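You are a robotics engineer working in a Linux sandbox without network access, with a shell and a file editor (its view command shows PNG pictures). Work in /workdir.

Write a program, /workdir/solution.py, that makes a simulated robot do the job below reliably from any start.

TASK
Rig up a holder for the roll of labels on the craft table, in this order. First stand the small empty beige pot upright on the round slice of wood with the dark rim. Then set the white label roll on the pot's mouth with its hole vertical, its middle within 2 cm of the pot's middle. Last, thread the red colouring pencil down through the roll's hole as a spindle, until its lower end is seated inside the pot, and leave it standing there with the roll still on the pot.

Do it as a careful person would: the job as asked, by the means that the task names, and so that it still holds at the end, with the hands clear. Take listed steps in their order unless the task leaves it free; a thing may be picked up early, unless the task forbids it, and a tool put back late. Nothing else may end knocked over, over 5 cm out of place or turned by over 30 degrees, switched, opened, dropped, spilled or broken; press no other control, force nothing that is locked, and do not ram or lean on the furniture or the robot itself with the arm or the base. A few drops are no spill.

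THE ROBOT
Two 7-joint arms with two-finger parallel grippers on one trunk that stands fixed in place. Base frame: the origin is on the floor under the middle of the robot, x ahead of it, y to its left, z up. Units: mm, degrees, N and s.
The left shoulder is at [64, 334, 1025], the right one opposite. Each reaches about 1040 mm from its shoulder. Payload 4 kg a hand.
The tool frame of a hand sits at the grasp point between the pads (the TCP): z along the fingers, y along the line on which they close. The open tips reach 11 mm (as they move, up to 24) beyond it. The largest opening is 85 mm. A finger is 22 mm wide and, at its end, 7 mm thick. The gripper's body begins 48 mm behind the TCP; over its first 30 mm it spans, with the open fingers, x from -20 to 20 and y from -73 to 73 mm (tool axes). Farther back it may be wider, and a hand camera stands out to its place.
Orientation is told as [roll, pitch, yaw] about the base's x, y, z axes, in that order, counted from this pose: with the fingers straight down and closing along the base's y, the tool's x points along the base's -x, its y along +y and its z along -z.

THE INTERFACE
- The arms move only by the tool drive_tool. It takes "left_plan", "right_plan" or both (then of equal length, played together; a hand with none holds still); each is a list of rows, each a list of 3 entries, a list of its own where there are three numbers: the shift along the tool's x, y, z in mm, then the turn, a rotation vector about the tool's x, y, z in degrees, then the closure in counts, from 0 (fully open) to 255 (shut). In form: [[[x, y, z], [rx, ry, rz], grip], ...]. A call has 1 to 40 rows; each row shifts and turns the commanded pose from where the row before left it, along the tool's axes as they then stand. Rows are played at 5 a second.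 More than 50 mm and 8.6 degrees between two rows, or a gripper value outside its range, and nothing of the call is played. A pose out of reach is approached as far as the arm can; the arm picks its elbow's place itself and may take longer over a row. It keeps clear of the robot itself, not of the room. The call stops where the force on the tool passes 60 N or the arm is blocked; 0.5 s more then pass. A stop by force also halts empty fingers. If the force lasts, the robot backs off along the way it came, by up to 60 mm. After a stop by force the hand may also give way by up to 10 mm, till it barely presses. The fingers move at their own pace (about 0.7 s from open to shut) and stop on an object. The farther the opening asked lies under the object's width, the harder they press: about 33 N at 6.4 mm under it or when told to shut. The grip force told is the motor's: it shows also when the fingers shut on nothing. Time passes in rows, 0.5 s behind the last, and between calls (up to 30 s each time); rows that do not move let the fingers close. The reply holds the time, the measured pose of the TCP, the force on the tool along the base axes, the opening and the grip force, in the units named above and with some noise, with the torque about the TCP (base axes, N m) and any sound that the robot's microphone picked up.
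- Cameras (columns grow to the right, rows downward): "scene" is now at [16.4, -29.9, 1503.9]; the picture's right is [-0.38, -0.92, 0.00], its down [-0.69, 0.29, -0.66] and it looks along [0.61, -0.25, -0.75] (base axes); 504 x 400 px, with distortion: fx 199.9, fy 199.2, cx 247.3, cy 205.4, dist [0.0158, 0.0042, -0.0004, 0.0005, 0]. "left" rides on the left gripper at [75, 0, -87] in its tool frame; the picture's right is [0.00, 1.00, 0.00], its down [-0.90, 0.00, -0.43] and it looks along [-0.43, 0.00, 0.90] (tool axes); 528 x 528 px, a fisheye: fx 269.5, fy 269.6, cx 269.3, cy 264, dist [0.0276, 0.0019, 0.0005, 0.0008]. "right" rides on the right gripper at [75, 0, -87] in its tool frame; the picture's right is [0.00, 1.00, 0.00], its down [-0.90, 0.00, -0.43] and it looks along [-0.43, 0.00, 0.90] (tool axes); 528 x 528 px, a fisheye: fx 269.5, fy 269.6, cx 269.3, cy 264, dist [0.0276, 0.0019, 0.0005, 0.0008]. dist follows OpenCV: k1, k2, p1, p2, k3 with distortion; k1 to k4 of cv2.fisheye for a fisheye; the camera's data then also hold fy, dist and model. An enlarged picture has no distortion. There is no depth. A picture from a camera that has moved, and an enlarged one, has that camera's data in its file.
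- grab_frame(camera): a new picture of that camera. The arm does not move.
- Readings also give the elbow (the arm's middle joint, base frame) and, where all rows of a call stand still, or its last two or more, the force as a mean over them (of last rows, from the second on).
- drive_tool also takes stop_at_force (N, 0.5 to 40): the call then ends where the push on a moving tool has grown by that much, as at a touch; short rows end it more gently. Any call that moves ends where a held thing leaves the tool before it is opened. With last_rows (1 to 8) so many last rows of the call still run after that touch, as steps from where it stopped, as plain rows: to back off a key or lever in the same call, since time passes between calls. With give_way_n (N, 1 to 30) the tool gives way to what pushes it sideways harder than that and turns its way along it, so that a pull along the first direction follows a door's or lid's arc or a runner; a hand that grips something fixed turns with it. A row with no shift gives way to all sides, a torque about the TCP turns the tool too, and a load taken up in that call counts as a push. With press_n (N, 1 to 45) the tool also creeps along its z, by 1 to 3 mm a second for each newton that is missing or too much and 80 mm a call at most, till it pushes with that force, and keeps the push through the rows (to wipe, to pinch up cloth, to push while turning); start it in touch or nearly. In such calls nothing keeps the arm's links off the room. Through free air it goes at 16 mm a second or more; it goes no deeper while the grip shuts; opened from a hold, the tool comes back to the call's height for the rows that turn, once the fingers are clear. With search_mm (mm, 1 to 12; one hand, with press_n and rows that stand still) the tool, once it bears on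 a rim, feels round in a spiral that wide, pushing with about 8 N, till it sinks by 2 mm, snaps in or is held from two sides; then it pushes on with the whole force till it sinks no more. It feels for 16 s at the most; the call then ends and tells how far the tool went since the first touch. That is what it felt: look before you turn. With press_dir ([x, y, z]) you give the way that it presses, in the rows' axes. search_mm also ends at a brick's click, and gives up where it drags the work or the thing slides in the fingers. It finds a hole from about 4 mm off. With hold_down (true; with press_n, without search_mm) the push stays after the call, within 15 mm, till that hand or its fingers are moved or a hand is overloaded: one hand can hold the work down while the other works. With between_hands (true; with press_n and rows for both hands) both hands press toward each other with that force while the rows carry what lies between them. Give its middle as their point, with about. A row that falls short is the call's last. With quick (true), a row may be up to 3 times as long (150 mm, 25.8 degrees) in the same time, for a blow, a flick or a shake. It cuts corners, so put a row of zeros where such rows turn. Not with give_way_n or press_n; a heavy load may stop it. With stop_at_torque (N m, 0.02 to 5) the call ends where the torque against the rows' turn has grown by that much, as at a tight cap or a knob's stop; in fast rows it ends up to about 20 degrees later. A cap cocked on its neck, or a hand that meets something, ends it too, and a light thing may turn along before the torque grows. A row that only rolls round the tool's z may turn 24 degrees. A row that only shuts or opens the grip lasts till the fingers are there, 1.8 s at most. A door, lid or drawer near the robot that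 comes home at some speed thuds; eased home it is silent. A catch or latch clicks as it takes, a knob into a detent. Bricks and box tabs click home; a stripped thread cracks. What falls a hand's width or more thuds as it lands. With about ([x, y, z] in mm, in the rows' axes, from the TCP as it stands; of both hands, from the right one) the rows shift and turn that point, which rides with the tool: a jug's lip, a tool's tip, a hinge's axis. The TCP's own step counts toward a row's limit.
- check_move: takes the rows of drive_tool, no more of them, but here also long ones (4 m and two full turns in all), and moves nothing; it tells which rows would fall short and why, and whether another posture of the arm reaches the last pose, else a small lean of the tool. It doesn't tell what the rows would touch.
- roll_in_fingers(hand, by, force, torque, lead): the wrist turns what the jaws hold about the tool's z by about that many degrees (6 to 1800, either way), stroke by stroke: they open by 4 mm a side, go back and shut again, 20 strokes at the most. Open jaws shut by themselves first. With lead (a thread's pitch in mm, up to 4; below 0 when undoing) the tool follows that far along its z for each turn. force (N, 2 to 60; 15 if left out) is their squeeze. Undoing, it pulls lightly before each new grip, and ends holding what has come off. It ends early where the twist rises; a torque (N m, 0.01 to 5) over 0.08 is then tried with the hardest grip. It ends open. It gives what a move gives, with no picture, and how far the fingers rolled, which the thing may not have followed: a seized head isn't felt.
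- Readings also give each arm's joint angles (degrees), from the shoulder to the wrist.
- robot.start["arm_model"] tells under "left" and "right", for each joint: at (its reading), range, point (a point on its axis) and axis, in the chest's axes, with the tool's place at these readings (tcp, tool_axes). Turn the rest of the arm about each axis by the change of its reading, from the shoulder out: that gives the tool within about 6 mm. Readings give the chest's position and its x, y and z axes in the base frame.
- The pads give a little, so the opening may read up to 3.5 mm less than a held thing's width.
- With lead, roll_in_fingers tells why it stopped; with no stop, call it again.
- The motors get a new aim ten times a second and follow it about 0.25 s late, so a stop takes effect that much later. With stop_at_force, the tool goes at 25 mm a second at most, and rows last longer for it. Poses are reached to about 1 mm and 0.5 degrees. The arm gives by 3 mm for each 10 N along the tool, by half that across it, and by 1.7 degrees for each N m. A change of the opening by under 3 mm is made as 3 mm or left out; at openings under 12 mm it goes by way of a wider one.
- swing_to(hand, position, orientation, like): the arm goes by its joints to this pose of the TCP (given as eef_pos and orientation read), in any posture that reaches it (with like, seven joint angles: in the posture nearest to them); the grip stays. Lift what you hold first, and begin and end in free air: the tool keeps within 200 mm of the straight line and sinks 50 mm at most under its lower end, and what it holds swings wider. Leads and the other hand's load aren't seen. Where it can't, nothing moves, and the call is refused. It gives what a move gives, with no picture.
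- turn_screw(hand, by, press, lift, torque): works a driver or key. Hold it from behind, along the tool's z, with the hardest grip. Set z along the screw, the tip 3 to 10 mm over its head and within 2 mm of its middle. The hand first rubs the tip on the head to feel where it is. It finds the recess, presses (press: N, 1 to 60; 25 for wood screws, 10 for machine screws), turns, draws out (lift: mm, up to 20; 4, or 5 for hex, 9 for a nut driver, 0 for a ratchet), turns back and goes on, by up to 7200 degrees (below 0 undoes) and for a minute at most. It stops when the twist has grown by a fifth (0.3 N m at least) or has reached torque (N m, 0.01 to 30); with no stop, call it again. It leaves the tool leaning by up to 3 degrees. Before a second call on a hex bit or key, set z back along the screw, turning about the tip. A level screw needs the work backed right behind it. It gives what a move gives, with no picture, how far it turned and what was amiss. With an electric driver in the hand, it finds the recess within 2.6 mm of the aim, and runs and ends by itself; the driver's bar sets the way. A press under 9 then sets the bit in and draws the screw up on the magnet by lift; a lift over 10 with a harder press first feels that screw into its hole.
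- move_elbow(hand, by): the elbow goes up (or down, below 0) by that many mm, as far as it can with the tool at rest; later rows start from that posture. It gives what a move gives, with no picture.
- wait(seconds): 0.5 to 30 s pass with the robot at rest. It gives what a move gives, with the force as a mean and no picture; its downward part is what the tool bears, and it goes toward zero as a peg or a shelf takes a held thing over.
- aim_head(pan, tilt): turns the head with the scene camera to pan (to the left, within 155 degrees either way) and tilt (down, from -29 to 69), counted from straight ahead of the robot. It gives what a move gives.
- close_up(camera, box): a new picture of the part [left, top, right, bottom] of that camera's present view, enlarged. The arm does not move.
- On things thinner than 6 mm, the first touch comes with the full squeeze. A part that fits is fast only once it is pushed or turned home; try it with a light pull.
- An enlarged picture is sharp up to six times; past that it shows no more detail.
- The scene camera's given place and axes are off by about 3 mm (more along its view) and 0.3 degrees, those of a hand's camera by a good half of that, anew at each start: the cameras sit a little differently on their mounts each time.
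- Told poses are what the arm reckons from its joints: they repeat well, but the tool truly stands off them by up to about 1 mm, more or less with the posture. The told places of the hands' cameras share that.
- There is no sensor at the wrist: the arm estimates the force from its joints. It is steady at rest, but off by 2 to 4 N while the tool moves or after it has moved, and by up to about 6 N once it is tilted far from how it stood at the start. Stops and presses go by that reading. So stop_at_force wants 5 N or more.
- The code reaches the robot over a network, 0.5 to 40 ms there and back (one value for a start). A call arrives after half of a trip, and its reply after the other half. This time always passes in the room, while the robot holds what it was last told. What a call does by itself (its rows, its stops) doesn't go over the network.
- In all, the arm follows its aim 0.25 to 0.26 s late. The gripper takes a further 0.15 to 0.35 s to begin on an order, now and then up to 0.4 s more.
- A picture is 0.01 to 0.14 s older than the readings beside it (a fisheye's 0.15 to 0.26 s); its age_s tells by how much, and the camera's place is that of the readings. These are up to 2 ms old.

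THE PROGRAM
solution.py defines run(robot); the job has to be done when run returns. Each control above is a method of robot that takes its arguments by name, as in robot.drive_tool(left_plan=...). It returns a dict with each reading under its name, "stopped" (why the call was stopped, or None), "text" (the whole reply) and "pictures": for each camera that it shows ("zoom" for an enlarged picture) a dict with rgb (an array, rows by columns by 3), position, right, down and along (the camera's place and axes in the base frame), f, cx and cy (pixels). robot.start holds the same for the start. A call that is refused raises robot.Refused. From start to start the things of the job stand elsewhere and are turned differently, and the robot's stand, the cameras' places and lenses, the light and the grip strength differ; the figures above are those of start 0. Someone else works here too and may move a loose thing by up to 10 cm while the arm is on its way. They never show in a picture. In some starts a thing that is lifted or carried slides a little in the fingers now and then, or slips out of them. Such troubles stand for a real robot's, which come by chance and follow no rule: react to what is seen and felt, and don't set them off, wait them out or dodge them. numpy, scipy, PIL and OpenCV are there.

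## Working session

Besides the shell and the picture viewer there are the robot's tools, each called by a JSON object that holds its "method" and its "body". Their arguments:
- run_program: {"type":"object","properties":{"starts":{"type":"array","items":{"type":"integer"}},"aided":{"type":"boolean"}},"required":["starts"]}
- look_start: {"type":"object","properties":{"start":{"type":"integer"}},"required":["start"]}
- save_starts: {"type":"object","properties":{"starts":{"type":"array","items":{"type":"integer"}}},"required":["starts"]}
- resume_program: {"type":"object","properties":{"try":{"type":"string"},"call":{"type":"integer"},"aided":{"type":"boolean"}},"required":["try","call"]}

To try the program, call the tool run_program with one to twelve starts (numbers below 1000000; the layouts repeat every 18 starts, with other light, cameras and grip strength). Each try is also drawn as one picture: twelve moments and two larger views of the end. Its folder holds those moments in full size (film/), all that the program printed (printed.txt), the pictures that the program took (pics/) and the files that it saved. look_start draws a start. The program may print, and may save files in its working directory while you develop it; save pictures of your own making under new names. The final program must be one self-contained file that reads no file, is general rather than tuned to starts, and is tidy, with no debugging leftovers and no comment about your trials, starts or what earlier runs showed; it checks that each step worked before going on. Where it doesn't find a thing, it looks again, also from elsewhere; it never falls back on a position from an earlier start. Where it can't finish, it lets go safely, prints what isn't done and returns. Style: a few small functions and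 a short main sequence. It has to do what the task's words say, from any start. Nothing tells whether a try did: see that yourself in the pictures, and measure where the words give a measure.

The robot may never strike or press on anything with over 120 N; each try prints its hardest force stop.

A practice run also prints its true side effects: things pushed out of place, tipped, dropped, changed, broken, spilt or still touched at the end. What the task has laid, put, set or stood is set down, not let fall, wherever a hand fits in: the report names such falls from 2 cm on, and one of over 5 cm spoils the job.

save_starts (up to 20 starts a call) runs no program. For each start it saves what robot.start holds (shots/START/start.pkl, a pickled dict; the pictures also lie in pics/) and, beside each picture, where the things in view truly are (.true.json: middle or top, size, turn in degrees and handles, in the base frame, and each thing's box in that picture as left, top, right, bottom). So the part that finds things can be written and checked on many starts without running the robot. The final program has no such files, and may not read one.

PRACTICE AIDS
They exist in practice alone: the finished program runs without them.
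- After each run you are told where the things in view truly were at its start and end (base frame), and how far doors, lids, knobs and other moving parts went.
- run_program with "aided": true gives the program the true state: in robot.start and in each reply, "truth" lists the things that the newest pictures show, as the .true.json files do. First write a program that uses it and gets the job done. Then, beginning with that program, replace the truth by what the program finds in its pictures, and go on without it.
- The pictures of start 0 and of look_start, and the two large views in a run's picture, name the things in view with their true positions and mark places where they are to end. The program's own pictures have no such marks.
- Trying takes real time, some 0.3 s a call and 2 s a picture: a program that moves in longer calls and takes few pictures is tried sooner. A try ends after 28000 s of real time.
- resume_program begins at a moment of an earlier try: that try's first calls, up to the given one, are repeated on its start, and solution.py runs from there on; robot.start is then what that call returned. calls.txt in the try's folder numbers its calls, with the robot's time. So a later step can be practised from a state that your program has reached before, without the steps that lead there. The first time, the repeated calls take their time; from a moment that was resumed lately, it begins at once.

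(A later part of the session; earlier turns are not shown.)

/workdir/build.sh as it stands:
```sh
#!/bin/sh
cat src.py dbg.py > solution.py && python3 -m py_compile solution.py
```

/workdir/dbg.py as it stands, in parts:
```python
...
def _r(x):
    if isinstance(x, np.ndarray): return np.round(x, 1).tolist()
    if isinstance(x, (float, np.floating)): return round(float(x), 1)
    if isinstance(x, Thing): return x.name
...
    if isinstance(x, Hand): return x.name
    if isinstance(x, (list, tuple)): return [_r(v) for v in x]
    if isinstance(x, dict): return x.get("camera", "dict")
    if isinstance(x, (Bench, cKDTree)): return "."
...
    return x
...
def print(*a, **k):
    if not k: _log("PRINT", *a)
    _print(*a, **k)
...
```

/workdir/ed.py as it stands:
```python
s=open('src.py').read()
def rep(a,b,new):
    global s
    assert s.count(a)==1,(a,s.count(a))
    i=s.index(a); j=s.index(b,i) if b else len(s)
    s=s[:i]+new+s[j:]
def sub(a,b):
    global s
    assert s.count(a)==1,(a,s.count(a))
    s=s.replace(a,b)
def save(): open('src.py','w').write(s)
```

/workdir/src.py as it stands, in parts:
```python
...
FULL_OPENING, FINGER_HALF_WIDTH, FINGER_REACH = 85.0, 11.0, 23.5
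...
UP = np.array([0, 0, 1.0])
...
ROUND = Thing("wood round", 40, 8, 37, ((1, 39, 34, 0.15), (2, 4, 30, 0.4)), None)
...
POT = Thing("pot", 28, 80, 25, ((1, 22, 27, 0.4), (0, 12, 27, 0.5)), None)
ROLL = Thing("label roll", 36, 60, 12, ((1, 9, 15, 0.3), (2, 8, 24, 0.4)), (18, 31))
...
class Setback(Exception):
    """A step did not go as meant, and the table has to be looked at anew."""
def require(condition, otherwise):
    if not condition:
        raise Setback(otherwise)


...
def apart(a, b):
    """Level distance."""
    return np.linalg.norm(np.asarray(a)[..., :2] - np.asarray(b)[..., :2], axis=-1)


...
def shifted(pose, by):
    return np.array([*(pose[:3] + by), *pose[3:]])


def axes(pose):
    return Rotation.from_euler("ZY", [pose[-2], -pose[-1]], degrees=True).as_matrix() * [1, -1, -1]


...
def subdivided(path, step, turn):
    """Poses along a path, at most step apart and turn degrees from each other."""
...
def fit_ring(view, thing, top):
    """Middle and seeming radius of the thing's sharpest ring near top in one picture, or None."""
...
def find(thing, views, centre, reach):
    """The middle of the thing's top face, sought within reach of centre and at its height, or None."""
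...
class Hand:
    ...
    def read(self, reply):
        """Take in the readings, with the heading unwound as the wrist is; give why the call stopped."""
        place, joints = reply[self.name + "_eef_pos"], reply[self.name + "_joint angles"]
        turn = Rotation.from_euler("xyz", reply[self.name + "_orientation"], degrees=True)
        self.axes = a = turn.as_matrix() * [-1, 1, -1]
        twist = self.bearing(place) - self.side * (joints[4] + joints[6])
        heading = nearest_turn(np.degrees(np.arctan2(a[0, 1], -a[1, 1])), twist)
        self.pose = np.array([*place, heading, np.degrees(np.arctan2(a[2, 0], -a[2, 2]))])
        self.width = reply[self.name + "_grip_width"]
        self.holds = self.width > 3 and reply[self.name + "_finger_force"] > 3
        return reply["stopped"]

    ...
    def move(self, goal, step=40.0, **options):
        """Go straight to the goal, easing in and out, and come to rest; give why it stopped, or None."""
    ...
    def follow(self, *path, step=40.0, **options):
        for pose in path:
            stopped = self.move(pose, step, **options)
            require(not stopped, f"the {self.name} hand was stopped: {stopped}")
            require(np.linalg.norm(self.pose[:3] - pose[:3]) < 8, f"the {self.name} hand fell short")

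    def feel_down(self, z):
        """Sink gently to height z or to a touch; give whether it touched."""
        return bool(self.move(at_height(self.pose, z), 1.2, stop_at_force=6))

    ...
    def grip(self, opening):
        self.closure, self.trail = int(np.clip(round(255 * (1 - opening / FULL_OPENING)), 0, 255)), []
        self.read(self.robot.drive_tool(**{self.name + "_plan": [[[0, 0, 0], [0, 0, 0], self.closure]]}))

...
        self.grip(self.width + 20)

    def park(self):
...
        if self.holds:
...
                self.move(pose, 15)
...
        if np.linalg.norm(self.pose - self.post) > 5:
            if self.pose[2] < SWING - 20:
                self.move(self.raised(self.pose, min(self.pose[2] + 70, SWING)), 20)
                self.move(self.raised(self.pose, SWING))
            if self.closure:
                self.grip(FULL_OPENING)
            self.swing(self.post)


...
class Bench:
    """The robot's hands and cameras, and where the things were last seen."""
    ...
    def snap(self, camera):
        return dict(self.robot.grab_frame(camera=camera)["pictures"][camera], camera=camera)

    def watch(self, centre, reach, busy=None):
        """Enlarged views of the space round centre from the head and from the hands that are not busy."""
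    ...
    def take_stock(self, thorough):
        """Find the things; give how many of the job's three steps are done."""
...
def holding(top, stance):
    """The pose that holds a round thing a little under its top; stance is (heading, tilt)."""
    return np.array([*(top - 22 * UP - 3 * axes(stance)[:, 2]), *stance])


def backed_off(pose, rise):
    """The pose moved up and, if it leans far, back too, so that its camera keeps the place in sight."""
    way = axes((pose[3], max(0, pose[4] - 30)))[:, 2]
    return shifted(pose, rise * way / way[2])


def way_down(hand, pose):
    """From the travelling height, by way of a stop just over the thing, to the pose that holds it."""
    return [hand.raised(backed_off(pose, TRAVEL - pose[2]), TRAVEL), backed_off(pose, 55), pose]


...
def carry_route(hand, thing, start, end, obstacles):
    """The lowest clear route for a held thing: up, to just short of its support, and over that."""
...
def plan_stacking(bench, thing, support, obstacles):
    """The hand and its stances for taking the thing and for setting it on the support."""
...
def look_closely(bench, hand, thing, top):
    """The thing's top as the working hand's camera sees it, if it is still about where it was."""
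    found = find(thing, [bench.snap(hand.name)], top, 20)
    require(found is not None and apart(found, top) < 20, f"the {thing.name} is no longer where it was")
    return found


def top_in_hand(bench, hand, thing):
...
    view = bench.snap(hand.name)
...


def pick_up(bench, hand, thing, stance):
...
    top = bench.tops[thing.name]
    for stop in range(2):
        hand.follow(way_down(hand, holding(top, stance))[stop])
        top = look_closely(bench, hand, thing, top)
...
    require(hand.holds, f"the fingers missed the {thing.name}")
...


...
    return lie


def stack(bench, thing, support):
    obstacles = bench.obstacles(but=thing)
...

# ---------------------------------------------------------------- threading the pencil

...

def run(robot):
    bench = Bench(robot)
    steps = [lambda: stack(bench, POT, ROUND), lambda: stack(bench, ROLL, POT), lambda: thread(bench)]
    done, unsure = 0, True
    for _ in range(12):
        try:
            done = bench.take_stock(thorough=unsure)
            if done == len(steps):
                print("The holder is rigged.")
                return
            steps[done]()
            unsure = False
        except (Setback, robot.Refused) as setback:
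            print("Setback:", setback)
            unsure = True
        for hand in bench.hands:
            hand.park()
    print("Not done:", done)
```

```bash
cd /workdir && python3 - <<'E'
exec(open('ed.py').read())
sub('reply[self.name + "_finger_force"] > 5','reply[self.name + "_finger_force"] > 3')
rep("def top_in_hand(","# ---------------------------------------------------------------- threading",'''def top_in_hand(bench, hand, thing):
    """From the TCP to the top of the thing between the fingers (nan if unseen); its seeming size tells how far."""
    view = bench.snap(hand.name)
    top, radius = fit_ring(view, thing, hand.pose[:3] + 22 * UP + 3 * hand.axes[:, 2]) or (np.nan, np.nan)
    return view["position"] + (top - view["position"]) * thing.edge / radius - hand.pose[:3]


def pick_up(bench, hand, thing, stance):
    """Grip the thing; give how its top then lies from the TCP."""
    top = bench.tops[thing.name]
    for stop in range(2):
        hand.follow(way_down(hand, holding(top, stance))[stop])
        top = look_closely(bench, hand, thing, top)
    hand.follow(holding(top, stance), step=5, stop_at_force=8)
    grasp = top_in_hand(bench, hand, thing)
    require(apart(hand.pose[:3] + grasp, top) < 5, f"the {thing.name} is no longer where it was")
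    hand.grip(2 * thing.radius - 7)
    require(hand.holds, f"the fingers missed the {thing.name}")
    return grasp


def carry(bench, hand, thing, grasp, stages):
    """Go from stage to stage while the thing keeps its place in the fingers; give how it lies in them."""
    for pose in stages:
        hand.follow(pose, step=25)
        lie = top_in_hand(bench, hand, thing)
        if not np.linalg.norm(lie - grasp) < 9:
            hand.set_down()
            raise Setback(f"the {thing.name} slid in the fingers")
    return lie


def stack(bench, thing, support):
    obstacles = bench.obstacles(but=thing)
    hand, (pick, place) = plan_stacking(bench, thing, support, obstacles)
    hand.follow(way_down(hand, holding(bench.tops[support.name] + thing.height * UP, place))[0])
    seat = look_closely(bench, hand, support, bench.tops[support.name])
    grasp = pick_up(bench, hand, thing, pick)
    end = holding(seat + thing.height * UP, place)
    *way, over = carry_route(hand, thing, hand.pose, end, obstacles)
    carry(bench, hand, thing, grasp, subdivided([hand.pose, *way], 65, 30)[1:])
    sightings = (find(support, [view], seat, 12) for view in [bench.snap(hand.name), *bench.watch(seat, 70, hand)])
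    require(any(seen is not None and apart(seen, seat) < 10 for seen in sightings),
            f"the {support.name} is no longer where it was")
    end[:2] = (seat - carry(bench, hand, thing, grasp, [over]))[:2]
    hand.follow(shifted(end, 10 * UP), step=5, stop_at_force=8)
    require(hand.feel_down(end[2] - 8), f"nothing bears the {thing.name}")
    hand.grip(FULL_OPENING)
    hand.follow(backed_off(hand.pose, 55), step=15)


''')
rep("    def put_back(self):","        if np.linalg.norm(self.pose - self.post)",'''    def set_down(self):
        """Lower the held thing right here until it is borne, and let go."""
        self.feel_down(self.trail[0][2] - 2 if self.trail else self.pose[2])
        self.grip(self.width + 20)

    def park(self):
        """Take back what is held the way it came, leave upward, and take the post for watching the table."""
        if self.holds:
            for pose in self.trail[:0:-1]:
                self.move(pose, 15)
            self.set_down()
''')
save()
s=open('dbg.py').read()
s=s.replace("[_r(x.cost), x.hand.name, x.kind]","[round(float(x.cost), 2), x.hand.name[0], x.kind]")
s=s.replace("    if isinstance(x, Thing): return x.name\n","    if isinstance(x, Thing): return x.name\n    if isinstance(x, Plan): return [round(float(x.cost), 2), x.hand.name[0], x.kind]\n")
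open('dbg.py','w').write(s)
E
sed -n '/^def carry_route/,/^def plan_stacking/p' src.py; ./build.sh
```

```text
def carry_route(hand, thing, start, end, obstacles):
    """The lowest clear route for a held thing: up, to just short of its support, and over that."""
    rim = (start[:3] + (22 - thing.height) * UP + 3 * axes(start)[:, 2] + thing.radius * SPOKES[::4] - start[:3])
    balls = np.vstack([hand_balls(2 * thing.radius), np.column_stack([rim @ axes(start), np.zeros(len(rim))])])
    short = end + (start - end) * min(1, 105 / max(apart(start, end), 1))
    routes = []
    for lift in (25, 60, 105, 160):
        low = max(TABLE + thing.height - 22 + lift, start[2] + 5)
        high = max(low, end[2] + 17)
        route = [at_height(start, low), at_height(short, low), at_height(short, high), at_height(end, high)]
        routes.append((cost(hand, route, balls, obstacles) + lift / 300, route))
    return min(routes, key=lambda option: option[0])[1]


def plan_stacking(bench, thing, support, obstacles):
```

```bash
cd /workdir && python3 - <<'E'
exec(open('ed.py').read())
sub("""    hand.follow(holding(top, stance), step=5, stop_at_force=8)
""","""    hand.follow(backed_off(holding(top, stance), 50))
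    hand.follow(holding(top, stance), step=5, stop_at_force=8)
""")
rep("def run(robot):",None,'''STEPS = {"stand the pot on the wood round": lambda bench: stack(bench, POT, ROUND),
         "set the label roll on the pot": lambda bench: stack(bench, ROLL, POT),
         "thread the red pencil through the roll": thread}


def run(robot):
    bench = Bench(robot)
    to_do, unsure, setbacks = list(STEPS), True, Counter()
    for _ in range(15):
        try:
            to_do = list(STEPS)[bench.take_stock(thorough=unsure):]
            if not to_do:
                break
            STEPS[to_do[0]](bench)
            unsure = False
        except (Setback, robot.Refused) as setback:
            print("Setback:", setback)
            setbacks[str(setback)] += 1
            unsure = True
        for hand in bench.hands:
            hand.park()
        if max(setbacks.values(), default=0) > 3:
            break
    print("Not done: " + "; ".join(to_do) if to_do else "The holder is rigged.")
''')
save()
E
./build.sh
```

```text
(no output)
```

{"method": "run_program", "body": {"starts": [4,5,6,7,8,10,11,14,15,16,17,18], "aided": true}}

```text
start 4: the program ran to its end; ended at 225 s after 131 calls; force stops 0; side effects: none; picture: runs/011_start4/film.png
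truly, at the start (base frame, mm): stir stick pot middle [977.0, -63.0, 900.0], turned -130.0 degrees; wood round middle [823.0, -216.0, 864.0], turned 80.0 degrees; label roll middle [546.0, -172.0, 890.0], turned 118.0 degrees; colouring pencil middle [669.0, -11.0, 863.0], turned -36.0 degrees; pencil sharpener crank middle [323.0, 70.0, 954.0], turned to 0.0 degrees (shut 0.0, open 360.0); pencil sharpener middle [390.0, 70.0, 922.0], turned 0.0 degrees; gold foil seal middle [360.0, 220.0, 874.0], turned 180.0 degrees; gold foil seal middle [420.0, 220.0, 874.0], turned 180.0 degrees; foil seal rack middle [420.0, 220.0, 867.0], turned 180.0 degrees; gold foil seal middle [480.0, 220.0, 874.0], turned 180.0 degrees; colouring pencil middle [589.0, 81.0, 863.0], turned 180.0 degrees; colouring pencil middle [589.0, 53.0, 863.0], turned 180.0 degrees; seal embosser lever middle [390.0, 465.0, 993.0], turned to -0.0 degrees (shut 0.0, open 55.0); greeting card middle [637.0, 185.0, 874.0], turned 180.0 degrees
truly, at the end (base frame, mm): stir stick pot middle [823.0, -217.0, 908.0], turned -138.0 degrees; wood round middle [823.0, -216.0, 864.0], turned 80.0 degrees; label roll middle [823.0, -217.0, 978.0], turned 109.0 degrees; colouring pencil middle [823.0, -218.0, 951.0], turned 8.0 degrees; seal embosser lever middle [390.0, 465.0, 993.0], turned to -0.0 degrees (shut 0.0, open 55.0); seal embosser middle [390.0, 420.0, 888.0], turned 0.0 degrees; roller embosser crank middle [730.0, 306.0, 995.0], turned to 0.0 degrees (shut 0.0, open 360.0); roller embosser roller middle [730.0, 420.0, 923.0], turned to -0.0 degrees (shut 0.0, open 360.0); roller embosser middle [730.0, 420.0, 927.0], turned 90.0 degrees; gold foil seal middle [420.0, 220.0, 874.0],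 turned 180.0 degrees; gold foil seal middle [480.0, 220.0, 874.0], turned 180.0 degrees; foil seal rack middle [420.0, 220.0, 867.0], turned 180.0 degrees; gold foil seal middle [360.0, 220.0, 874.0], turned 180.0 degrees
truly, parts that move: pencil sharpener crank turns from 0 (shut) to 360 (open) degrees: 0 at the start, 0 to 0 on the way, 0 at the end; seal embosser lever turns from 0 (shut) to 55 (open) degrees: -0 at the start, -0 to -0 on the way, -0 at the end; roller embosser crank turns from 0 (shut) to 360 (open) degrees: 0 at the start, 0 to 0 on the way, 0 at the end; roller embosser roller turns from 0 (shut) to 360 (open) degrees: -0 at the start, -0 to -0 on the way, -0 at the end
The holder is rigged.

start 5: the program ran to its end; ended at 234 s after 138 calls; force stops 0; side effects: none; picture: runs/011_start5/film.png
truly, at the start (base frame, mm): stir stick pot middle [939.0, -72.0, 900.0], turned -62.0 degrees; wood round middle [628.0, -154.0, 864.0], turned -88.0 degrees; label roll middle [352.0, -58.0, 890.0], turned -30.0 degrees; colouring pencil middle [496.0, -62.0, 863.0], turned -80.0 degrees; pencil sharpener crank middle [323.0, 70.0, 954.0], turned to 0.0 degrees (shut 0.0, open 360.0); pencil sharpener middle [390.0, 70.0, 922.0], turned 0.0 degrees; gold foil seal middle [420.0, 220.0, 874.0], turned -180.0 degrees; gold foil seal middle [480.0, 220.0, 874.0], turned -180.0 degrees; foil seal rack middle [420.0, 220.0, 867.0], turned -180.0 degrees; gold foil seal middle [360.0, 220.0, 874.0], turned -180.0 degrees; colouring pencil middle [589.0, 81.0, 863.0], turned -180.0 degrees; colouring pencil middle [589.0, 53.0, 863.0], turned -180.0 degrees; greeting card middle [637.0, 185.0, 874.0], turned -180.0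 degrees; roller embosser crank middle [730.0, 306.0, 995.0], turned to 0.0 degrees (shut 0.0, open 360.0); seal embosser lever middle [390.0, 465.0, 993.0], turned to -0.0 degrees (shut 0.0, open 55.0); greeting card middle [740.0, 185.0, 874.0], turned -180.0 degrees
truly, at the end (base frame, mm): stir stick pot middle [628.0, -155.0, 908.0], turned -61.0 degrees; wood round middle [628.0, -154.0, 864.0], turned -88.0 degrees; label roll middle [629.0, -154.0, 978.0], turned -88.0 degrees; colouring pencil middle [627.0, -158.0, 951.0], turned -99.0 degrees; seal embosser lever middle [390.0, 465.0, 993.0], turned to -0.0 degrees (shut 0.0, open 55.0); seal embosser middle [390.0, 420.0, 888.0], turned 0.0 degrees; roller embosser crank middle [730.0, 306.0, 995.0], turned to 0.0 degrees (shut 0.0, open 360.0); roller embosser roller middle [730.0, 420.0, 923.0], turned to -0.0 degrees (shut 0.0, open 360.0); roller embosser middle [730.0, 420.0, 927.0], turned 90.0 degrees; gold foil seal middle [480.0, 220.0, 874.0], turned -180.0 degrees; gold foil seal middle [420.0, 220.0, 874.0], turned -180.0 degrees; foil seal rack middle [420.0, 220.0, 867.0], turned -180.0 degrees; gold foil seal middle [360.0, 220.0, 874.0], turned -180.0 degrees
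truly, parts that move: pencil sharpener crank turns from 0 (shut) to 360 (open) degrees: 0 at the start, 0 to 0 on the way, 0 at the end; roller embosser crank turns from 0 (shut) to 360 (open) degrees: 0 at the start, 0 to 0 on the way, 0 at the end; seal embosser lever turns from 0 (shut) to 55 (open) degrees: -0 at the start, -0 to -0 on the way, -0 at the end; roller embosser roller turns from 0 (shut) to 360 (open) degrees: -0 at the start, -0 to -0 on the way, -0 at the end
The holder is rigged.

start 6: the program ran to its end; ended at 360 s after 195 calls; force stops 0; side effects: none; picture: runs/011_start6/film.png
truly, at the start (base frame, mm): stir stick pot middle [924.0, 41.0, 900.0], turned 139.0 degrees; wood round middle [771.0, -84.0, 864.0], turned -102.0 degrees; label roll middle [404.0, -66.0, 890.0], turned 121.0 degrees; colouring pencil middle [601.0, -44.0, 863.0], turned 43.0 degrees; pencil sharpener crank middle [373.0, 170.0, 954.0], turned to 0.0 degrees (shut 0.0, open 360.0); pencil sharpener middle [440.0, 170.0, 922.0], turned 0.0 degrees; gold foil seal middle [410.0, 320.0, 874.0], turned 180.0 degrees; gold foil seal middle [470.0, 320.0, 874.0], turned 180.0 degrees; foil seal rack middle [470.0, 320.0, 867.0], turned 180.0 degrees; gold foil seal middle [530.0, 320.0, 874.0], turned 180.0 degrees; colouring pencil middle [639.0, 181.0, 863.0], turned 180.0 degrees; colouring pencil middle [639.0, 153.0, 863.0], turned 180.0 degrees; seal embosser lever middle [440.0, 565.0, 993.0], turned to -0.0 degrees (shut 0.0, open 55.0); greeting card middle [687.0, 285.0, 874.0], turned 180.0 degrees; seal embosser middle [440.0, 520.0, 888.0], turned 0.0 degrees
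truly, at the end (base frame, mm): stir stick pot middle [770.0, -83.0, 908.0], turned 127.0 degrees; wood round middle [771.0, -84.0, 864.0], turned -102.0 degrees; label roll middle [770.0, -82.0, 978.0], turned 132.0 degrees; colouring pencil middle [768.0, -83.0, 951.0], turned 17.0 degrees; seal embosser lever middle [440.0, 565.0, 993.0], turned to -0.0 degrees (shut 0.0, open 55.0); seal embosser middle [440.0, 520.0, 888.0], turned 0.0 degrees; gold foil seal middle [470.0, 320.0, 874.0], turned 180.0 degrees; gold foil seal middle [410.0, 320.0, 874.0], turned 180.0 degrees; gold foil seal middle [530.0, 320.0, 874.0], turned 180.0 degrees; foil seal rack middle [470.0, 320.0, 867.0], turned 180.0 degrees; roller embosser crank middle [780.0, 406.0, 995.0], turned to 0.0 degrees (shut 0.0, open 360.0); pencil sharpener crank middle [373.0, 170.0, 954.0], turned to 0.0 degrees (shut 0.0, open 360.0); pencil sharpener middle [440.0, 170.0, 922.0], turned 0.0 degrees; roller embosser roller middle [780.0, 520.0, 923.0], turned to -0.0 degrees (shut 0.0, open 360.0)
truly, parts that move: pencil sharpener crank turns from 0 (shut) to 360 (open) degrees: 0 at the start, 0 to 0 on the way, 0 at the end; seal embosser lever turns from 0 (shut) to 55 (open) degrees: -0 at the start, -0 to -0 on the way, -0 at the end; roller embosser roller turns from 0 (shut) to 360 (open) degrees: -0 at the start, -0 to -0 on the way, -0 at the end; roller embosser crank turns from 0 (shut) to 360 (open) degrees: 0 at the start, 0 to 0 on the way, 0 at the end
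Setback: the pot is no longer where it was
Setback: the right hand was stopped: stopped in row 5 (right hand): the held thing left the tool; the commanded pose is now the measured one
The holder is rigged.

start 7: the program ran to its end; ended at 288 s after 155 calls; force stops 0; side effects: none; picture: runs/011_start7/film.png
truly, at the start (base frame, mm): stir stick pot middle [518.0, -256.0, 900.0], turned 70.0 degrees; wood round middle [640.0, -125.0, 864.0], turned -27.0 degrees; label roll middle [522.0, 227.0, 890.0], turned -115.0 degrees; colouring pencil middle [607.0, 148.0, 863.0], turned -176.0 degrees
truly, at the end (base frame, mm): stir stick pot middle [638.0, -123.0, 908.0], turned 90.0 degrees; wood round middle [640.0, -125.0, 864.0], turned -27.0 degrees; label roll middle [638.0, -124.0, 978.0], turned -126.0 degrees; colouring pencil middle [637.0, -124.0, 951.0], turned -30.0 degrees; pencil sharpener crank middle [770.0, 428.0, 954.0], turned to 0.0 degrees (shut 0.0, open 360.0)
truly, parts that move: pencil sharpener crank turns from 0 (shut) to 360 (open) degrees: 0 at the start, 0 to 0 on the way, 0 at the end; roller embosser crank turns from 0 (shut) to 360 (open) degrees: 0 at the start, 0 to 0 on the way, 0 at the end
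Setback: the pot is no longer where it was
The holder is rigged.

start 8: the program ran to its end; ended at 214 s after 128 calls; force stops 0; side effects: none; picture: runs/011_start8/film.png
truly, at the start (base frame, mm): stir stick pot middle [897.0, -15.0, 900.0], turned -63.0 degrees; wood round middle [757.0, -116.0, 864.0], turned -10.0 degrees; label roll middle [637.0, -158.0, 890.0], turned 136.0 degrees; colouring pencil middle [423.0, -19.0, 863.0], turned 16.0 degrees; pencil sharpener crank middle [373.0, 120.0, 954.0], turned to 0.0 degrees (shut 0.0, open 360.0); pencil sharpener middle [440.0, 120.0, 922.0], turned 0.0 degrees; gold foil seal middle [410.0, 270.0, 874.0], turned -180.0 degrees; gold foil seal middle [470.0, 270.0, 874.0], turned -180.0 degrees; foil seal rack middle [470.0, 270.0, 867.0], turned -180.0 degrees; gold foil seal middle [530.0, 270.0, 874.0], turned -180.0 degrees; colouring pencil middle [639.0, 131.0, 863.0], turned -180.0 degrees; colouring pencil middle [639.0, 103.0, 863.0], turned -180.0 degrees; seal embosser lever middle [440.0, 515.0, 993.0], turned to -0.0 degrees (shut 0.0, open 55.0); greeting card middle [687.0, 235.0, 874.0], turned -180.0 degrees; seal embosser middle [440.0, 470.0, 888.0], turned 0.0 degrees; roller embosser crank middle [780.0, 356.0, 995.0], turned to 0.0 degrees (shut 0.0, open 360.0)
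truly, at the end (base frame, mm): stir stick pot middle [757.0, -116.0, 908.0], turned -74.0 degrees; wood round middle [757.0, -116.0, 864.0], turned -10.0 degrees; label roll middle [757.0, -116.0, 978.0], turned -171.0 degrees; colouring pencil middle [756.0, -114.0, 951.0], turned 16.0 degrees; seal embosser lever middle [440.0, 515.0, 993.0], turned to -0.0 degrees (shut 0.0, open 55.0); seal embosser middle [440.0, 470.0, 888.0], turned 0.0 degrees; gold foil seal middle [470.0, 270.0, 874.0], turned -180.0 degrees; gold foil seal middle [410.0, 270.0, 874.0], turned -180.0 degrees; gold foil seal middle [530.0, 270.0, 874.0], turned -180.0 degrees; foil seal rack middle [470.0, 270.0, 867.0], turned -180.0 degrees; roller embosser crank middle [780.0, 356.0, 995.0], turned to 0.0 degrees (shut 0.0, open 360.0); roller embosser roller middle [780.0, 470.0, 923.0], turned to -0.0 degrees (shut 0.0, open 360.0); pencil sharpener crank middle [373.0, 120.0, 954.0], turned to 0.0 degrees (shut 0.0, open 360.0)
truly, parts that move: pencil sharpener crank turns from 0 (shut) to 360 (open) degrees: 0 at the start, 0 to 0 on the way, 0 at the end; seal embosser lever turns from 0 (shut) to 55 (open) degrees: -0 at the start, -0 to -0 on the way, -0 at the end; roller embosser crank turns from 0 (shut) to 360 (open) degrees: 0 at the start, 0 to 0 on the way, 0 at the end; roller embosser roller turns from 0 (shut) to 360 (open) degrees: -0 at the start, -0 to -0 on the way, -0 at the end
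The holder is rigged.

start 10: the program ran to its end; ended at 302 s after 155 calls; force stops 0; side effects: none; picture: runs/011_start10/film.png
truly, at the start (base frame, mm): stir stick pot middle [881.0, -112.0, 900.0], turned -170.0 degrees; wood round middle [663.0, -35.0, 864.0], turned 172.0 degrees; label roll middle [465.0, -44.0, 890.0], turned -85.0 degrees; colouring pencil middle [594.0, -39.0, 863.0], turned -92.0 degrees; pencil sharpener crank middle [323.0, 70.0, 954.0], turned to 0.0 degrees (shut 0.0, open 360.0); pencil sharpener middle [390.0, 70.0, 922.0], turned 0.0 degrees; gold foil seal middle [360.0, 220.0, 874.0], turned 180.0 degrees; gold foil seal middle [420.0, 220.0, 874.0], turned 180.0 degrees; foil seal rack middle [420.0, 220.0, 867.0], turned 180.0 degrees; gold foil seal middle [480.0, 220.0, 874.0], turned 180.0 degrees; colouring pencil middle [589.0, 81.0, 863.0], turned 180.0 degrees; seal embosser lever middle [390.0, 465.0, 993.0], turned to -0.0 degrees (shut 0.0, open 55.0); colouring pencil middle [589.0, 53.0, 863.0], turned 180.0 degrees; greeting card middle [637.0, 185.0, 874.0], turned 180.0 degrees; seal embosser middle [390.0, 420.0, 888.0], turned 0.0 degrees
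truly, at the end (base frame, mm): stir stick pot middle [663.0, -35.0, 908.0], turned -177.0 degrees; wood round middle [663.0, -35.0, 864.0], turned 172.0 degrees; label roll middle [665.0, -36.0, 978.0], turned -74.0 degrees; colouring pencil middle [666.0, -36.0, 951.0], turned 109.0 degrees; seal embosser lever middle [390.0, 465.0, 993.0], turned to -0.0 degrees (shut 0.0, open 55.0); seal embosser middle [390.0, 420.0, 888.0], turned 0.0 degrees; roller embosser crank middle [730.0, 306.0, 995.0], turned to 0.0 degrees (shut 0.0, open 360.0); roller embosser roller middle [730.0, 420.0, 923.0], turned to -0.0 degrees (shut 0.0, open 360.0); roller embosser middle [730.0, 420.0, 927.0], turned 90.0 degrees; gold foil seal middle [480.0, 220.0, 874.0], turned 180.0 degrees; gold foil seal middle [420.0, 220.0, 874.0], turned 180.0 degrees; foil seal rack middle [420.0, 220.0, 867.0], turned 180.0 degrees; gold foil seal middle [360.0, 220.0, 874.0], turned 180.0 degrees
truly, parts that move: pencil sharpener crank turns from 0 (shut) to 360 (open) degrees: 0 at the start, 0 to 0 on the way, 0 at the end; seal embosser lever turns from 0 (shut) to 55 (open) degrees: -0 at the start, -0 to -0 on the way, -0 at the end; roller embosser crank turns from 0 (shut) to 360 (open) degrees: 0 at the start, 0 to 0 on the way, 0 at the end; roller embosser roller turns from 0 (shut) to 360 (open) degrees: -0 at the start, -0 to -0 on the way, -0 at the end
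Setback: the pot is no longer where it was
The holder is rigged.

start 11: the program ran to its end; ended at 214 s after 133 calls; force stops 0; side effects: none; picture: runs/011_start11/film.png
truly, at the start (base frame, mm): stir stick pot middle [701.0, 33.0, 900.0], turned -94.0 degrees; wood round middle [815.0, -167.0, 864.0], turned -11.0 degrees; label roll middle [546.0, 49.0, 890.0], turned 167.0 degrees; colouring pencil middle [403.0, -13.0, 863.0], turned -26.0 degrees; pencil sharpener crank middle [323.0, 120.0, 954.0], turned to 0.0 degrees (shut 0.0, open 360.0); pencil sharpener middle [390.0, 120.0, 922.0], turned 0.0 degrees; gold foil seal middle [420.0, 270.0, 874.0], turned -180.0 degrees; gold foil seal middle [360.0, 270.0, 874.0], turned -180.0 degrees; foil seal rack middle [420.0, 270.0, 867.0], turned -180.0 degrees; gold foil seal middle [480.0, 270.0, 874.0], turned -180.0 degrees; colouring pencil middle [589.0, 131.0, 863.0], turned -180.0 degrees; seal embosser lever middle [390.0, 515.0, 993.0], turned to -0.0 degrees (shut 0.0, open 55.0); colouring pencil middle [589.0, 103.0, 863.0], turned -180.0 degrees; greeting card middle [637.0, 235.0, 874.0], turned -180.0 degrees; seal embosser middle [390.0, 470.0, 888.0], turned 0.0 degrees; roller embosser crank middle [730.0, 356.0, 995.0], turned to 0.0 degrees (shut 0.0, open 360.0)
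truly, at the end (base frame, mm): stir stick pot middle [816.0, -168.0, 908.0], turned -112.0 degrees; wood round middle [815.0, -167.0, 864.0], turned -11.0 degrees; label roll middle [816.0, -168.0, 978.0], turned 126.0 degrees; colouring pencil middle [817.0, -169.0, 951.0], turned 56.0 degrees; seal embosser lever middle [390.0, 515.0, 993.0], turned to -0.0 degrees (shut 0.0, open 55.0); seal embosser middle [390.0, 470.0, 888.0], turned 0.0 degrees; roller embosser crank middle [730.0, 356.0, 995.0], turned to 0.0 degrees (shut 0.0, open 360.0); gold foil seal middle [420.0, 270.0, 874.0], turned -180.0 degrees; gold foil seal middle [480.0, 270.0, 874.0], turned -180.0 degrees; roller embosser roller middle [730.0, 470.0, 923.0], turned to -0.0 degrees (shut 0.0, open 360.0); foil seal rack middle [420.0, 270.0, 867.0], turned -180.0 degrees; gold foil seal middle [360.0, 270.0, 874.0], turned -180.0 degrees; roller embosser middle [730.0, 470.0, 927.0], turned 90.0 degrees
truly, parts that move: pencil sharpener crank turns from 0 (shut) to 360 (open) degrees: 0 at the start, 0 to 0 on the way, 0 at the end; seal embosser lever turns from 0 (shut) to 55 (open) degrees: -0 at the start, -0 to -0 on the way, -0 at the end; roller embosser crank turns from 0 (shut) to 360 (open) degrees: 0 at the start, 0 to 0 on the way, 0 at the end; roller embosser roller turns from 0 (shut) to 360 (open) degrees: -0 at the start, -0 to -0 on the way, -0 at the end
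The holder is rigged.

start 14: the program ran to its end; ended at 308 s after 170 calls; force stops 0; side effects: none; picture: runs/011_start14/film.png
truly, at the start (base frame, mm): stir stick pot middle [973.0, -124.0, 900.0], turned -46.0 degrees; wood round middle [711.0, -8.0, 864.0], turned -139.0 degrees; label roll middle [436.0, -68.0, 890.0], turned -94.0 degrees; colouring pencil middle [499.0, 159.0, 863.0], turned 93.0 degrees; pencil sharpener crank middle [323.0, 120.0, 954.0], turned to 0.0 degrees (shut 0.0, open 360.0); pencil sharpener middle [390.0, 120.0, 922.0], turned 0.0 degrees; gold foil seal middle [420.0, 270.0, 874.0], turned 180.0 degrees; gold foil seal middle [480.0, 270.0, 874.0], turned 180.0 degrees; colouring pencil middle [589.0, 103.0, 863.0], turned 180.0 degrees; colouring pencil middle [589.0, 131.0, 863.0], turned 180.0 degrees; foil seal rack middle [420.0, 270.0, 867.0], turned 180.0 degrees; gold foil seal middle [360.0, 270.0, 874.0], turned 180.0 degrees; greeting card middle [637.0, 235.0, 874.0], turned 180.0 degrees; roller embosser crank middle [730.0, 356.0, 995.0], turned to 0.0 degrees (shut 0.0, open 360.0); foam dauber middle [770.0, 100.0, 910.0], turned 180.0 degrees; greeting card middle [740.0, 235.0, 874.0], turned 180.0 degrees
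truly, at the end (base frame, mm): stir stick pot middle [711.0, -8.0, 908.0], turned -28.0 degrees; wood round middle [711.0, -8.0, 864.0], turned -139.0 degrees; label roll middle [711.0, -8.0, 978.0], turned -79.0 degrees; colouring pencil middle [713.0, -13.0, 951.0], turned -63.0 degrees; seal embosser lever middle [390.0, 515.0, 993.0], turned to -0.0 degrees (shut 0.0, open 55.0); seal embosser middle [390.0, 470.0, 888.0], turned 0.0 degrees; roller embosser crank middle [730.0, 356.0, 995.0], turned to 0.0 degrees (shut 0.0, open 360.0); gold foil seal middle [420.0, 270.0, 874.0], turned 180.0 degrees; gold foil seal middle [480.0, 270.0, 874.0], turned 180.0 degrees; roller embosser roller middle [730.0, 470.0, 923.0], turned to -0.0 degrees (shut 0.0, open 360.0); foil seal rack middle [420.0, 270.0, 867.0], turned 180.0 degrees; gold foil seal middle [360.0, 270.0, 874.0], turned 180.0 degrees; roller embosser middle [730.0, 470.0, 927.0], turned 90.0 degrees
truly, parts that move: pencil sharpener crank turns from 0 (shut) to 360 (open) degrees: 0 at the start, 0 to 0 on the way, 0 at the end; roller embosser crank turns from 0 (shut) to 360 (open) degrees: 0 at the start, 0 to 0 on the way, 0 at the end; seal embosser lever turns from 0 (shut) to 55 (open) degrees: -0 at the start, -0 to -0 on the way, -0 at the end; roller embosser roller turns from 0 (shut) to 360 (open) degrees: -0 at the start, -0 to -0 on the way, -0 at the end
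Setback: the label roll slid in the fingers
The holder is rigged.

start 15: the program ran to its end; ended at 289 s after 153 calls; force stops 0; side effects: none; picture: runs/011_start15/film.png
truly, at the start (base frame, mm): stir stick pot middle [764.0, 64.0, 900.0], turned -11.0 degrees; wood round middle [668.0, -78.0, 864.0], turned -61.0 degrees; label roll middle [482.0, -111.0, 890.0], turned -167.0 degrees; colouring pencil middle [578.0, -8.0, 863.0], turned -79.0 degrees; pencil sharpener crank middle [323.0, 170.0, 954.0], turned to 0.0 degrees (shut 0.0, open 360.0); pencil sharpener middle [390.0, 170.0, 922.0], turned 0.0 degrees; gold foil seal middle [360.0, 320.0, 874.0], turned 180.0 degrees; gold foil seal middle [420.0, 320.0, 874.0], turned 180.0 degrees; foil seal rack middle [420.0, 320.0, 867.0], turned 180.0 degrees; gold foil seal middle [480.0, 320.0, 874.0], turned 180.0 degrees; colouring pencil middle [589.0, 153.0, 863.0], turned 180.0 degrees; colouring pencil middle [589.0, 181.0, 863.0], turned 180.0 degrees; greeting card middle [637.0, 285.0, 874.0], turned 180.0 degrees
truly, at the end (base frame, mm): stir stick pot middle [669.0, -78.0, 908.0], turned -38.0 degrees; wood round middle [668.0, -78.0, 864.0], turned -61.0 degrees; label roll middle [670.0, -77.0, 978.0], turned -155.0 degrees; colouring pencil middle [672.0, -76.0, 951.0], turned -26.0 degrees; seal embosser lever middle [390.0, 565.0, 993.0], turned to -0.0 degrees (shut 0.0, open 55.0); seal embosser middle [390.0, 520.0, 888.0], turned 0.0 degrees; roller embosser crank middle [730.0, 406.0, 995.0], turned to 0.0 degrees (shut 0.0, open 360.0); gold foil seal middle [480.0, 320.0, 874.0], turned 180.0 degrees; gold foil seal middle [420.0, 320.0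, 874.0], turned 180.0 degrees; foil seal rack middle [420.0, 320.0, 867.0], turned 180.0 degrees; gold foil seal middle [360.0, 320.0, 874.0], turned 180.0 degrees; roller embosser roller middle [730.0, 520.0, 923.0], turned to -0.0 degrees (shut 0.0, open 360.0); pencil sharpener crank middle [323.0, 170.0, 954.0], turned to 0.0 degrees (shut 0.0, open 360.0); roller embosser middle [730.0, 520.0, 927.0], turned 90.0 degrees; greeting card middle [637.0, 285.0, 874.0], turned 180.0 degrees; pencil sharpener middle [390.0, 170.0, 922.0], turned 0.0 degrees
truly, parts that move: pencil sharpener crank turns from 0 (shut) to 360 (open) degrees: 0 at the start, 0 to 0 on the way, 0 at the end; seal embosser lever turns from 0 (shut) to 55 (open) degrees: -0 at the start, -0 to -0 on the way, -0 at the end; roller embosser crank turns from 0 (shut) to 360 (open) degrees: 0 at the start, 0 to 0 on the way, 0 at the end; roller embosser roller turns from 0 (shut) to 360 (open) degrees: -0 at the start, -0 to -0 on the way, -0 at the end
Setback: the pot is no longer where it was
The holder is rigged.

start 16: the program ran to its end; ended at 239 s after 129 calls; force stops 0; side effects: none; picture: runs/011_start16/film.png
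truly, at the start (base frame, mm): stir stick pot middle [961.0, -120.0, 900.0], turned -108.0 degrees; wood round middle [693.0, -78.0, 864.0], turned -177.0 degrees; label roll middle [589.0, -1.0, 890.0], turned 114.0 degrees; colouring pencil middle [610.0, 100.0, 863.0], turned 176.0 degrees; pencil sharpener crank middle [323.0, 170.0, 954.0], turned to 0.0 degrees (shut 0.0, open 360.0); pencil sharpener middle [390.0, 170.0, 922.0], turned 0.0 degrees; gold foil seal middle [360.0, 320.0, 874.0], turned 180.0 degrees; gold foil seal middle [420.0, 320.0, 874.0], turned 180.0 degrees; foil seal rack middle [420.0, 320.0, 867.0], turned 180.0 degrees; colouring pencil middle [589.0, 153.0, 863.0], turned 180.0 degrees; gold foil seal middle [480.0, 320.0, 874.0], turned 180.0 degrees; colouring pencil middle [589.0, 181.0, 863.0], turned 180.0 degrees
truly, at the end (base frame, mm): stir stick pot middle [693.0, -80.0, 908.0], turned -99.0 degrees; wood round middle [693.0, -78.0, 864.0], turned -177.0 degrees; label roll middle [692.0, -79.0, 978.0], turned 104.0 degrees; colouring pencil middle [693.0, -83.0, 951.0], turned -108.0 degrees; seal embosser lever middle [390.0, 565.0, 993.0], turned to -0.0 degrees (shut 0.0, open 55.0); seal embosser middle [390.0, 520.0, 888.0], turned 0.0 degrees; roller embosser crank middle [730.0, 406.0, 995.0], turned to 0.0 degrees (shut 0.0, open 360.0); gold foil seal middle [420.0, 320.0, 874.0], turned 180.0 degrees; gold foil seal middle [480.0, 320.0, 874.0], turned 180.0 degrees; foil seal rack middle [420.0, 320.0, 867.0], turned 180.0 degrees; gold foil seal middle [360.0, 320.0, 874.0], turned 180.0 degrees; roller embosser roller middle [730.0, 520.0, 923.0], turned to -0.0 degrees (shut 0.0, open 360.0); pencil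 sharpener crank middle [323.0, 170.0, 954.0], turned to 0.0 degrees (shut 0.0, open 360.0); roller embosser middle [730.0, 520.0, 927.0], turned 90.0 degrees; greeting card middle [637.0, 285.0, 874.0], turned 180.0 degrees; pencil sharpener middle [390.0, 170.0, 922.0], turned 0.0 degrees
truly, parts that move: pencil sharpener crank turns from 0 (shut) to 360 (open) degrees: 0 at the start, 0 to 0 on the way, 0 at the end; seal embosser lever turns from 0 (shut) to 55 (open) degrees: -0 at the start, -0 to -0 on the way, -0 at the end; roller embosser crank turns from 0 (shut) to 360 (open) degrees: 0 at the start, 0 to 0 on the way, 0 at the end; roller embosser roller turns from 0 (shut) to 360 (open) degrees: -0 at the start, -0 to -0 on the way, -0 at the end
The holder is rigged.

start 17: the program ran to its end; ended at 300 s after 164 calls; force stops 0; side effects: none; picture: runs/011_start17/film.png
truly, at the start (base frame, mm): stir stick pot middle [781.0, -113.0, 900.0], turned 87.0 degrees; wood round middle [910.0, -76.0, 864.0], turned -47.0 degrees; label roll middle [434.0, -23.0, 890.0], turned -110.0 degrees; colouring pencil middle [577.0, 17.0, 863.0], turned 6.0 degrees; pencil sharpener crank middle [323.0, 120.0, 954.0], turned to 0.0 degrees (shut 0.0, open 360.0); pencil sharpener middle [390.0, 120.0, 922.0], turned 0.0 degrees; gold foil seal middle [360.0, 270.0, 874.0], turned 180.0 degrees; gold foil seal middle [420.0, 270.0, 874.0], turned 180.0 degrees; foil seal rack middle [420.0, 270.0, 867.0], turned 180.0 degrees; gold foil seal middle [480.0, 270.0, 874.0], turned 180.0 degrees; colouring pencil middle [589.0, 103.0, 863.0], turned 180.0 degrees; colouring pencil middle [589.0, 131.0, 863.0], turned 180.0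 degrees; greeting card middle [637.0, 235.0, 874.0], turned 180.0 degrees
truly, at the end (base frame, mm): stir stick pot middle [911.0, -77.0, 908.0], turned 87.0 degrees; wood round middle [910.0, -76.0, 864.0], turned -47.0 degrees; label roll middle [916.0, -76.0, 978.0], turned -178.0 degrees; colouring pencil middle [916.0, -75.0, 951.0], turned -24.0 degrees; seal embosser lever middle [390.0, 515.0, 993.0], turned to -0.0 degrees (shut 0.0, open 55.0); seal embosser middle [390.0, 470.0, 888.0], turned 0.0 degrees; roller embosser crank middle [730.0, 356.0, 995.0], turned to 0.0 degrees (shut 0.0, open 360.0); gold foil seal middle [420.0, 270.0, 874.0], turned 180.0 degrees; gold foil seal middle [480.0, 270.0, 874.0], turned 180.0 degrees; roller embosser roller middle [730.0, 470.0, 923.0], turned to -0.0 degrees (shut 0.0, open 360.0); foil seal rack middle [420.0, 270.0, 867.0], turned 180.0 degrees; gold foil seal middle [360.0, 270.0, 874.0], turned 180.0 degrees; roller embosser middle [730.0, 470.0, 927.0], turned 90.0 degrees
truly, parts that move: pencil sharpener crank turns from 0 (shut) to 360 (open) degrees: 0 at the start, 0 to 0 on the way, 0 at the end; seal embosser lever turns from 0 (shut) to 55 (open) degrees: -0 at the start, -0 to -0 on the way, -0 at the end; roller embosser crank turns from 0 (shut) to 360 (open) degrees: 0 at the start, 0 to 0 on the way, 0 at the end; roller embosser roller turns from 0 (shut) to 360 (open) degrees: -0 at the start, -0 to -0 on the way, -0 at the end
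Setback: the wood round is not to be seen
Setback: the label roll is not to be seen upright
The holder is rigged.

start 18: the program ran to its end; ended at 284 s after 157 calls; force stops 0; side effects: none; picture: runs/011_start18/film.png
truly, at the start (base frame, mm): stir stick pot middle [874.0, -225.0, 900.0], turned -111.0 degrees; wood round middle [669.0, -209.0, 864.0], turned -174.0 degrees; label roll middle [425.0, -78.0, 890.0], turned 43.0 degrees; colouring pencil middle [600.0, -68.0, 863.0], turned 11.0 degrees; pencil sharpener crank middle [323.0, 70.0, 954.0], turned to 0.0 degrees (shut 0.0, open 360.0); pencil sharpener middle [390.0, 70.0, 922.0], turned 0.0 degrees; colouring pencil middle [589.0, 53.0, 863.0], turned 180.0 degrees; colouring pencil middle [589.0, 81.0, 863.0], turned 180.0 degrees; gold foil seal middle [480.0, 220.0, 874.0], turned 180.0 degrees; gold foil seal middle [420.0, 220.0, 874.0], turned 180.0 degrees; foil seal rack middle [420.0, 220.0, 867.0], turned 180.0 degrees; gold foil seal middle [360.0, 220.0, 874.0], turned 180.0 degrees; greeting card middle [637.0, 185.0, 874.0], turned 180.0 degrees; roller embosser crank middle [730.0, 306.0, 995.0], turned to 0.0 degrees (shut 0.0, open 360.0); foam dauber middle [770.0, 50.0, 910.0], turned 180.0 degrees; greeting card middle [740.0, 185.0, 874.0], turned 180.0 degrees
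truly, at the end (base frame, mm): stir stick pot middle [670.0, -210.0, 908.0], turned -108.0 degrees; wood round middle [669.0, -209.0, 864.0], turned -174.0 degrees; label roll middle [670.0, -209.0, 978.0], turned -33.0 degrees; colouring pencil middle [668.0, -210.0, 951.0], turned 169.0 degrees; seal embosser lever middle [390.0, 465.0, 993.0], turned to -0.0 degrees (shut 0.0, open 55.0); seal embosser middle [390.0, 420.0, 888.0], turned 0.0 degrees; roller embosser crank middle [730.0, 306.0, 995.0], turned to 0.0 degrees (shut 0.0, open 360.0); roller embosser roller middle [730.0, 420.0, 923.0], turned to -0.0 degrees (shut 0.0, open 360.0); roller embosser middle [730.0, 420.0, 927.0], turned 90.0 degrees; gold foil seal middle [420.0, 220.0, 874.0], turned 180.0 degrees; gold foil seal middle [480.0, 220.0, 874.0], turned 180.0 degrees; foil seal rack middle [420.0, 220.0, 867.0], turned 180.0 degrees; gold foil seal middle [360.0, 220.0, 874.0], turned 180.0 degrees
truly, parts that move: pencil sharpener crank turns from 0 (shut) to 360 (open) degrees: 0 at the start, 0 to 0 on the way, 0 at the end; roller embosser crank turns from 0 (shut) to 360 (open) degrees: 0 at the start, 0 to 0 on the way, 0 at the end; seal embosser lever turns from 0 (shut) to 55 (open) degrees: -0 at the start, -0 to -0 on the way, -0 at the end; roller embosser roller turns from 0 (shut) to 360 (open) degrees: -0 at the start, -0 to -0 on the way, -0 at the end
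Setback: the label roll is no longer where it was
The holder is rigged.
```

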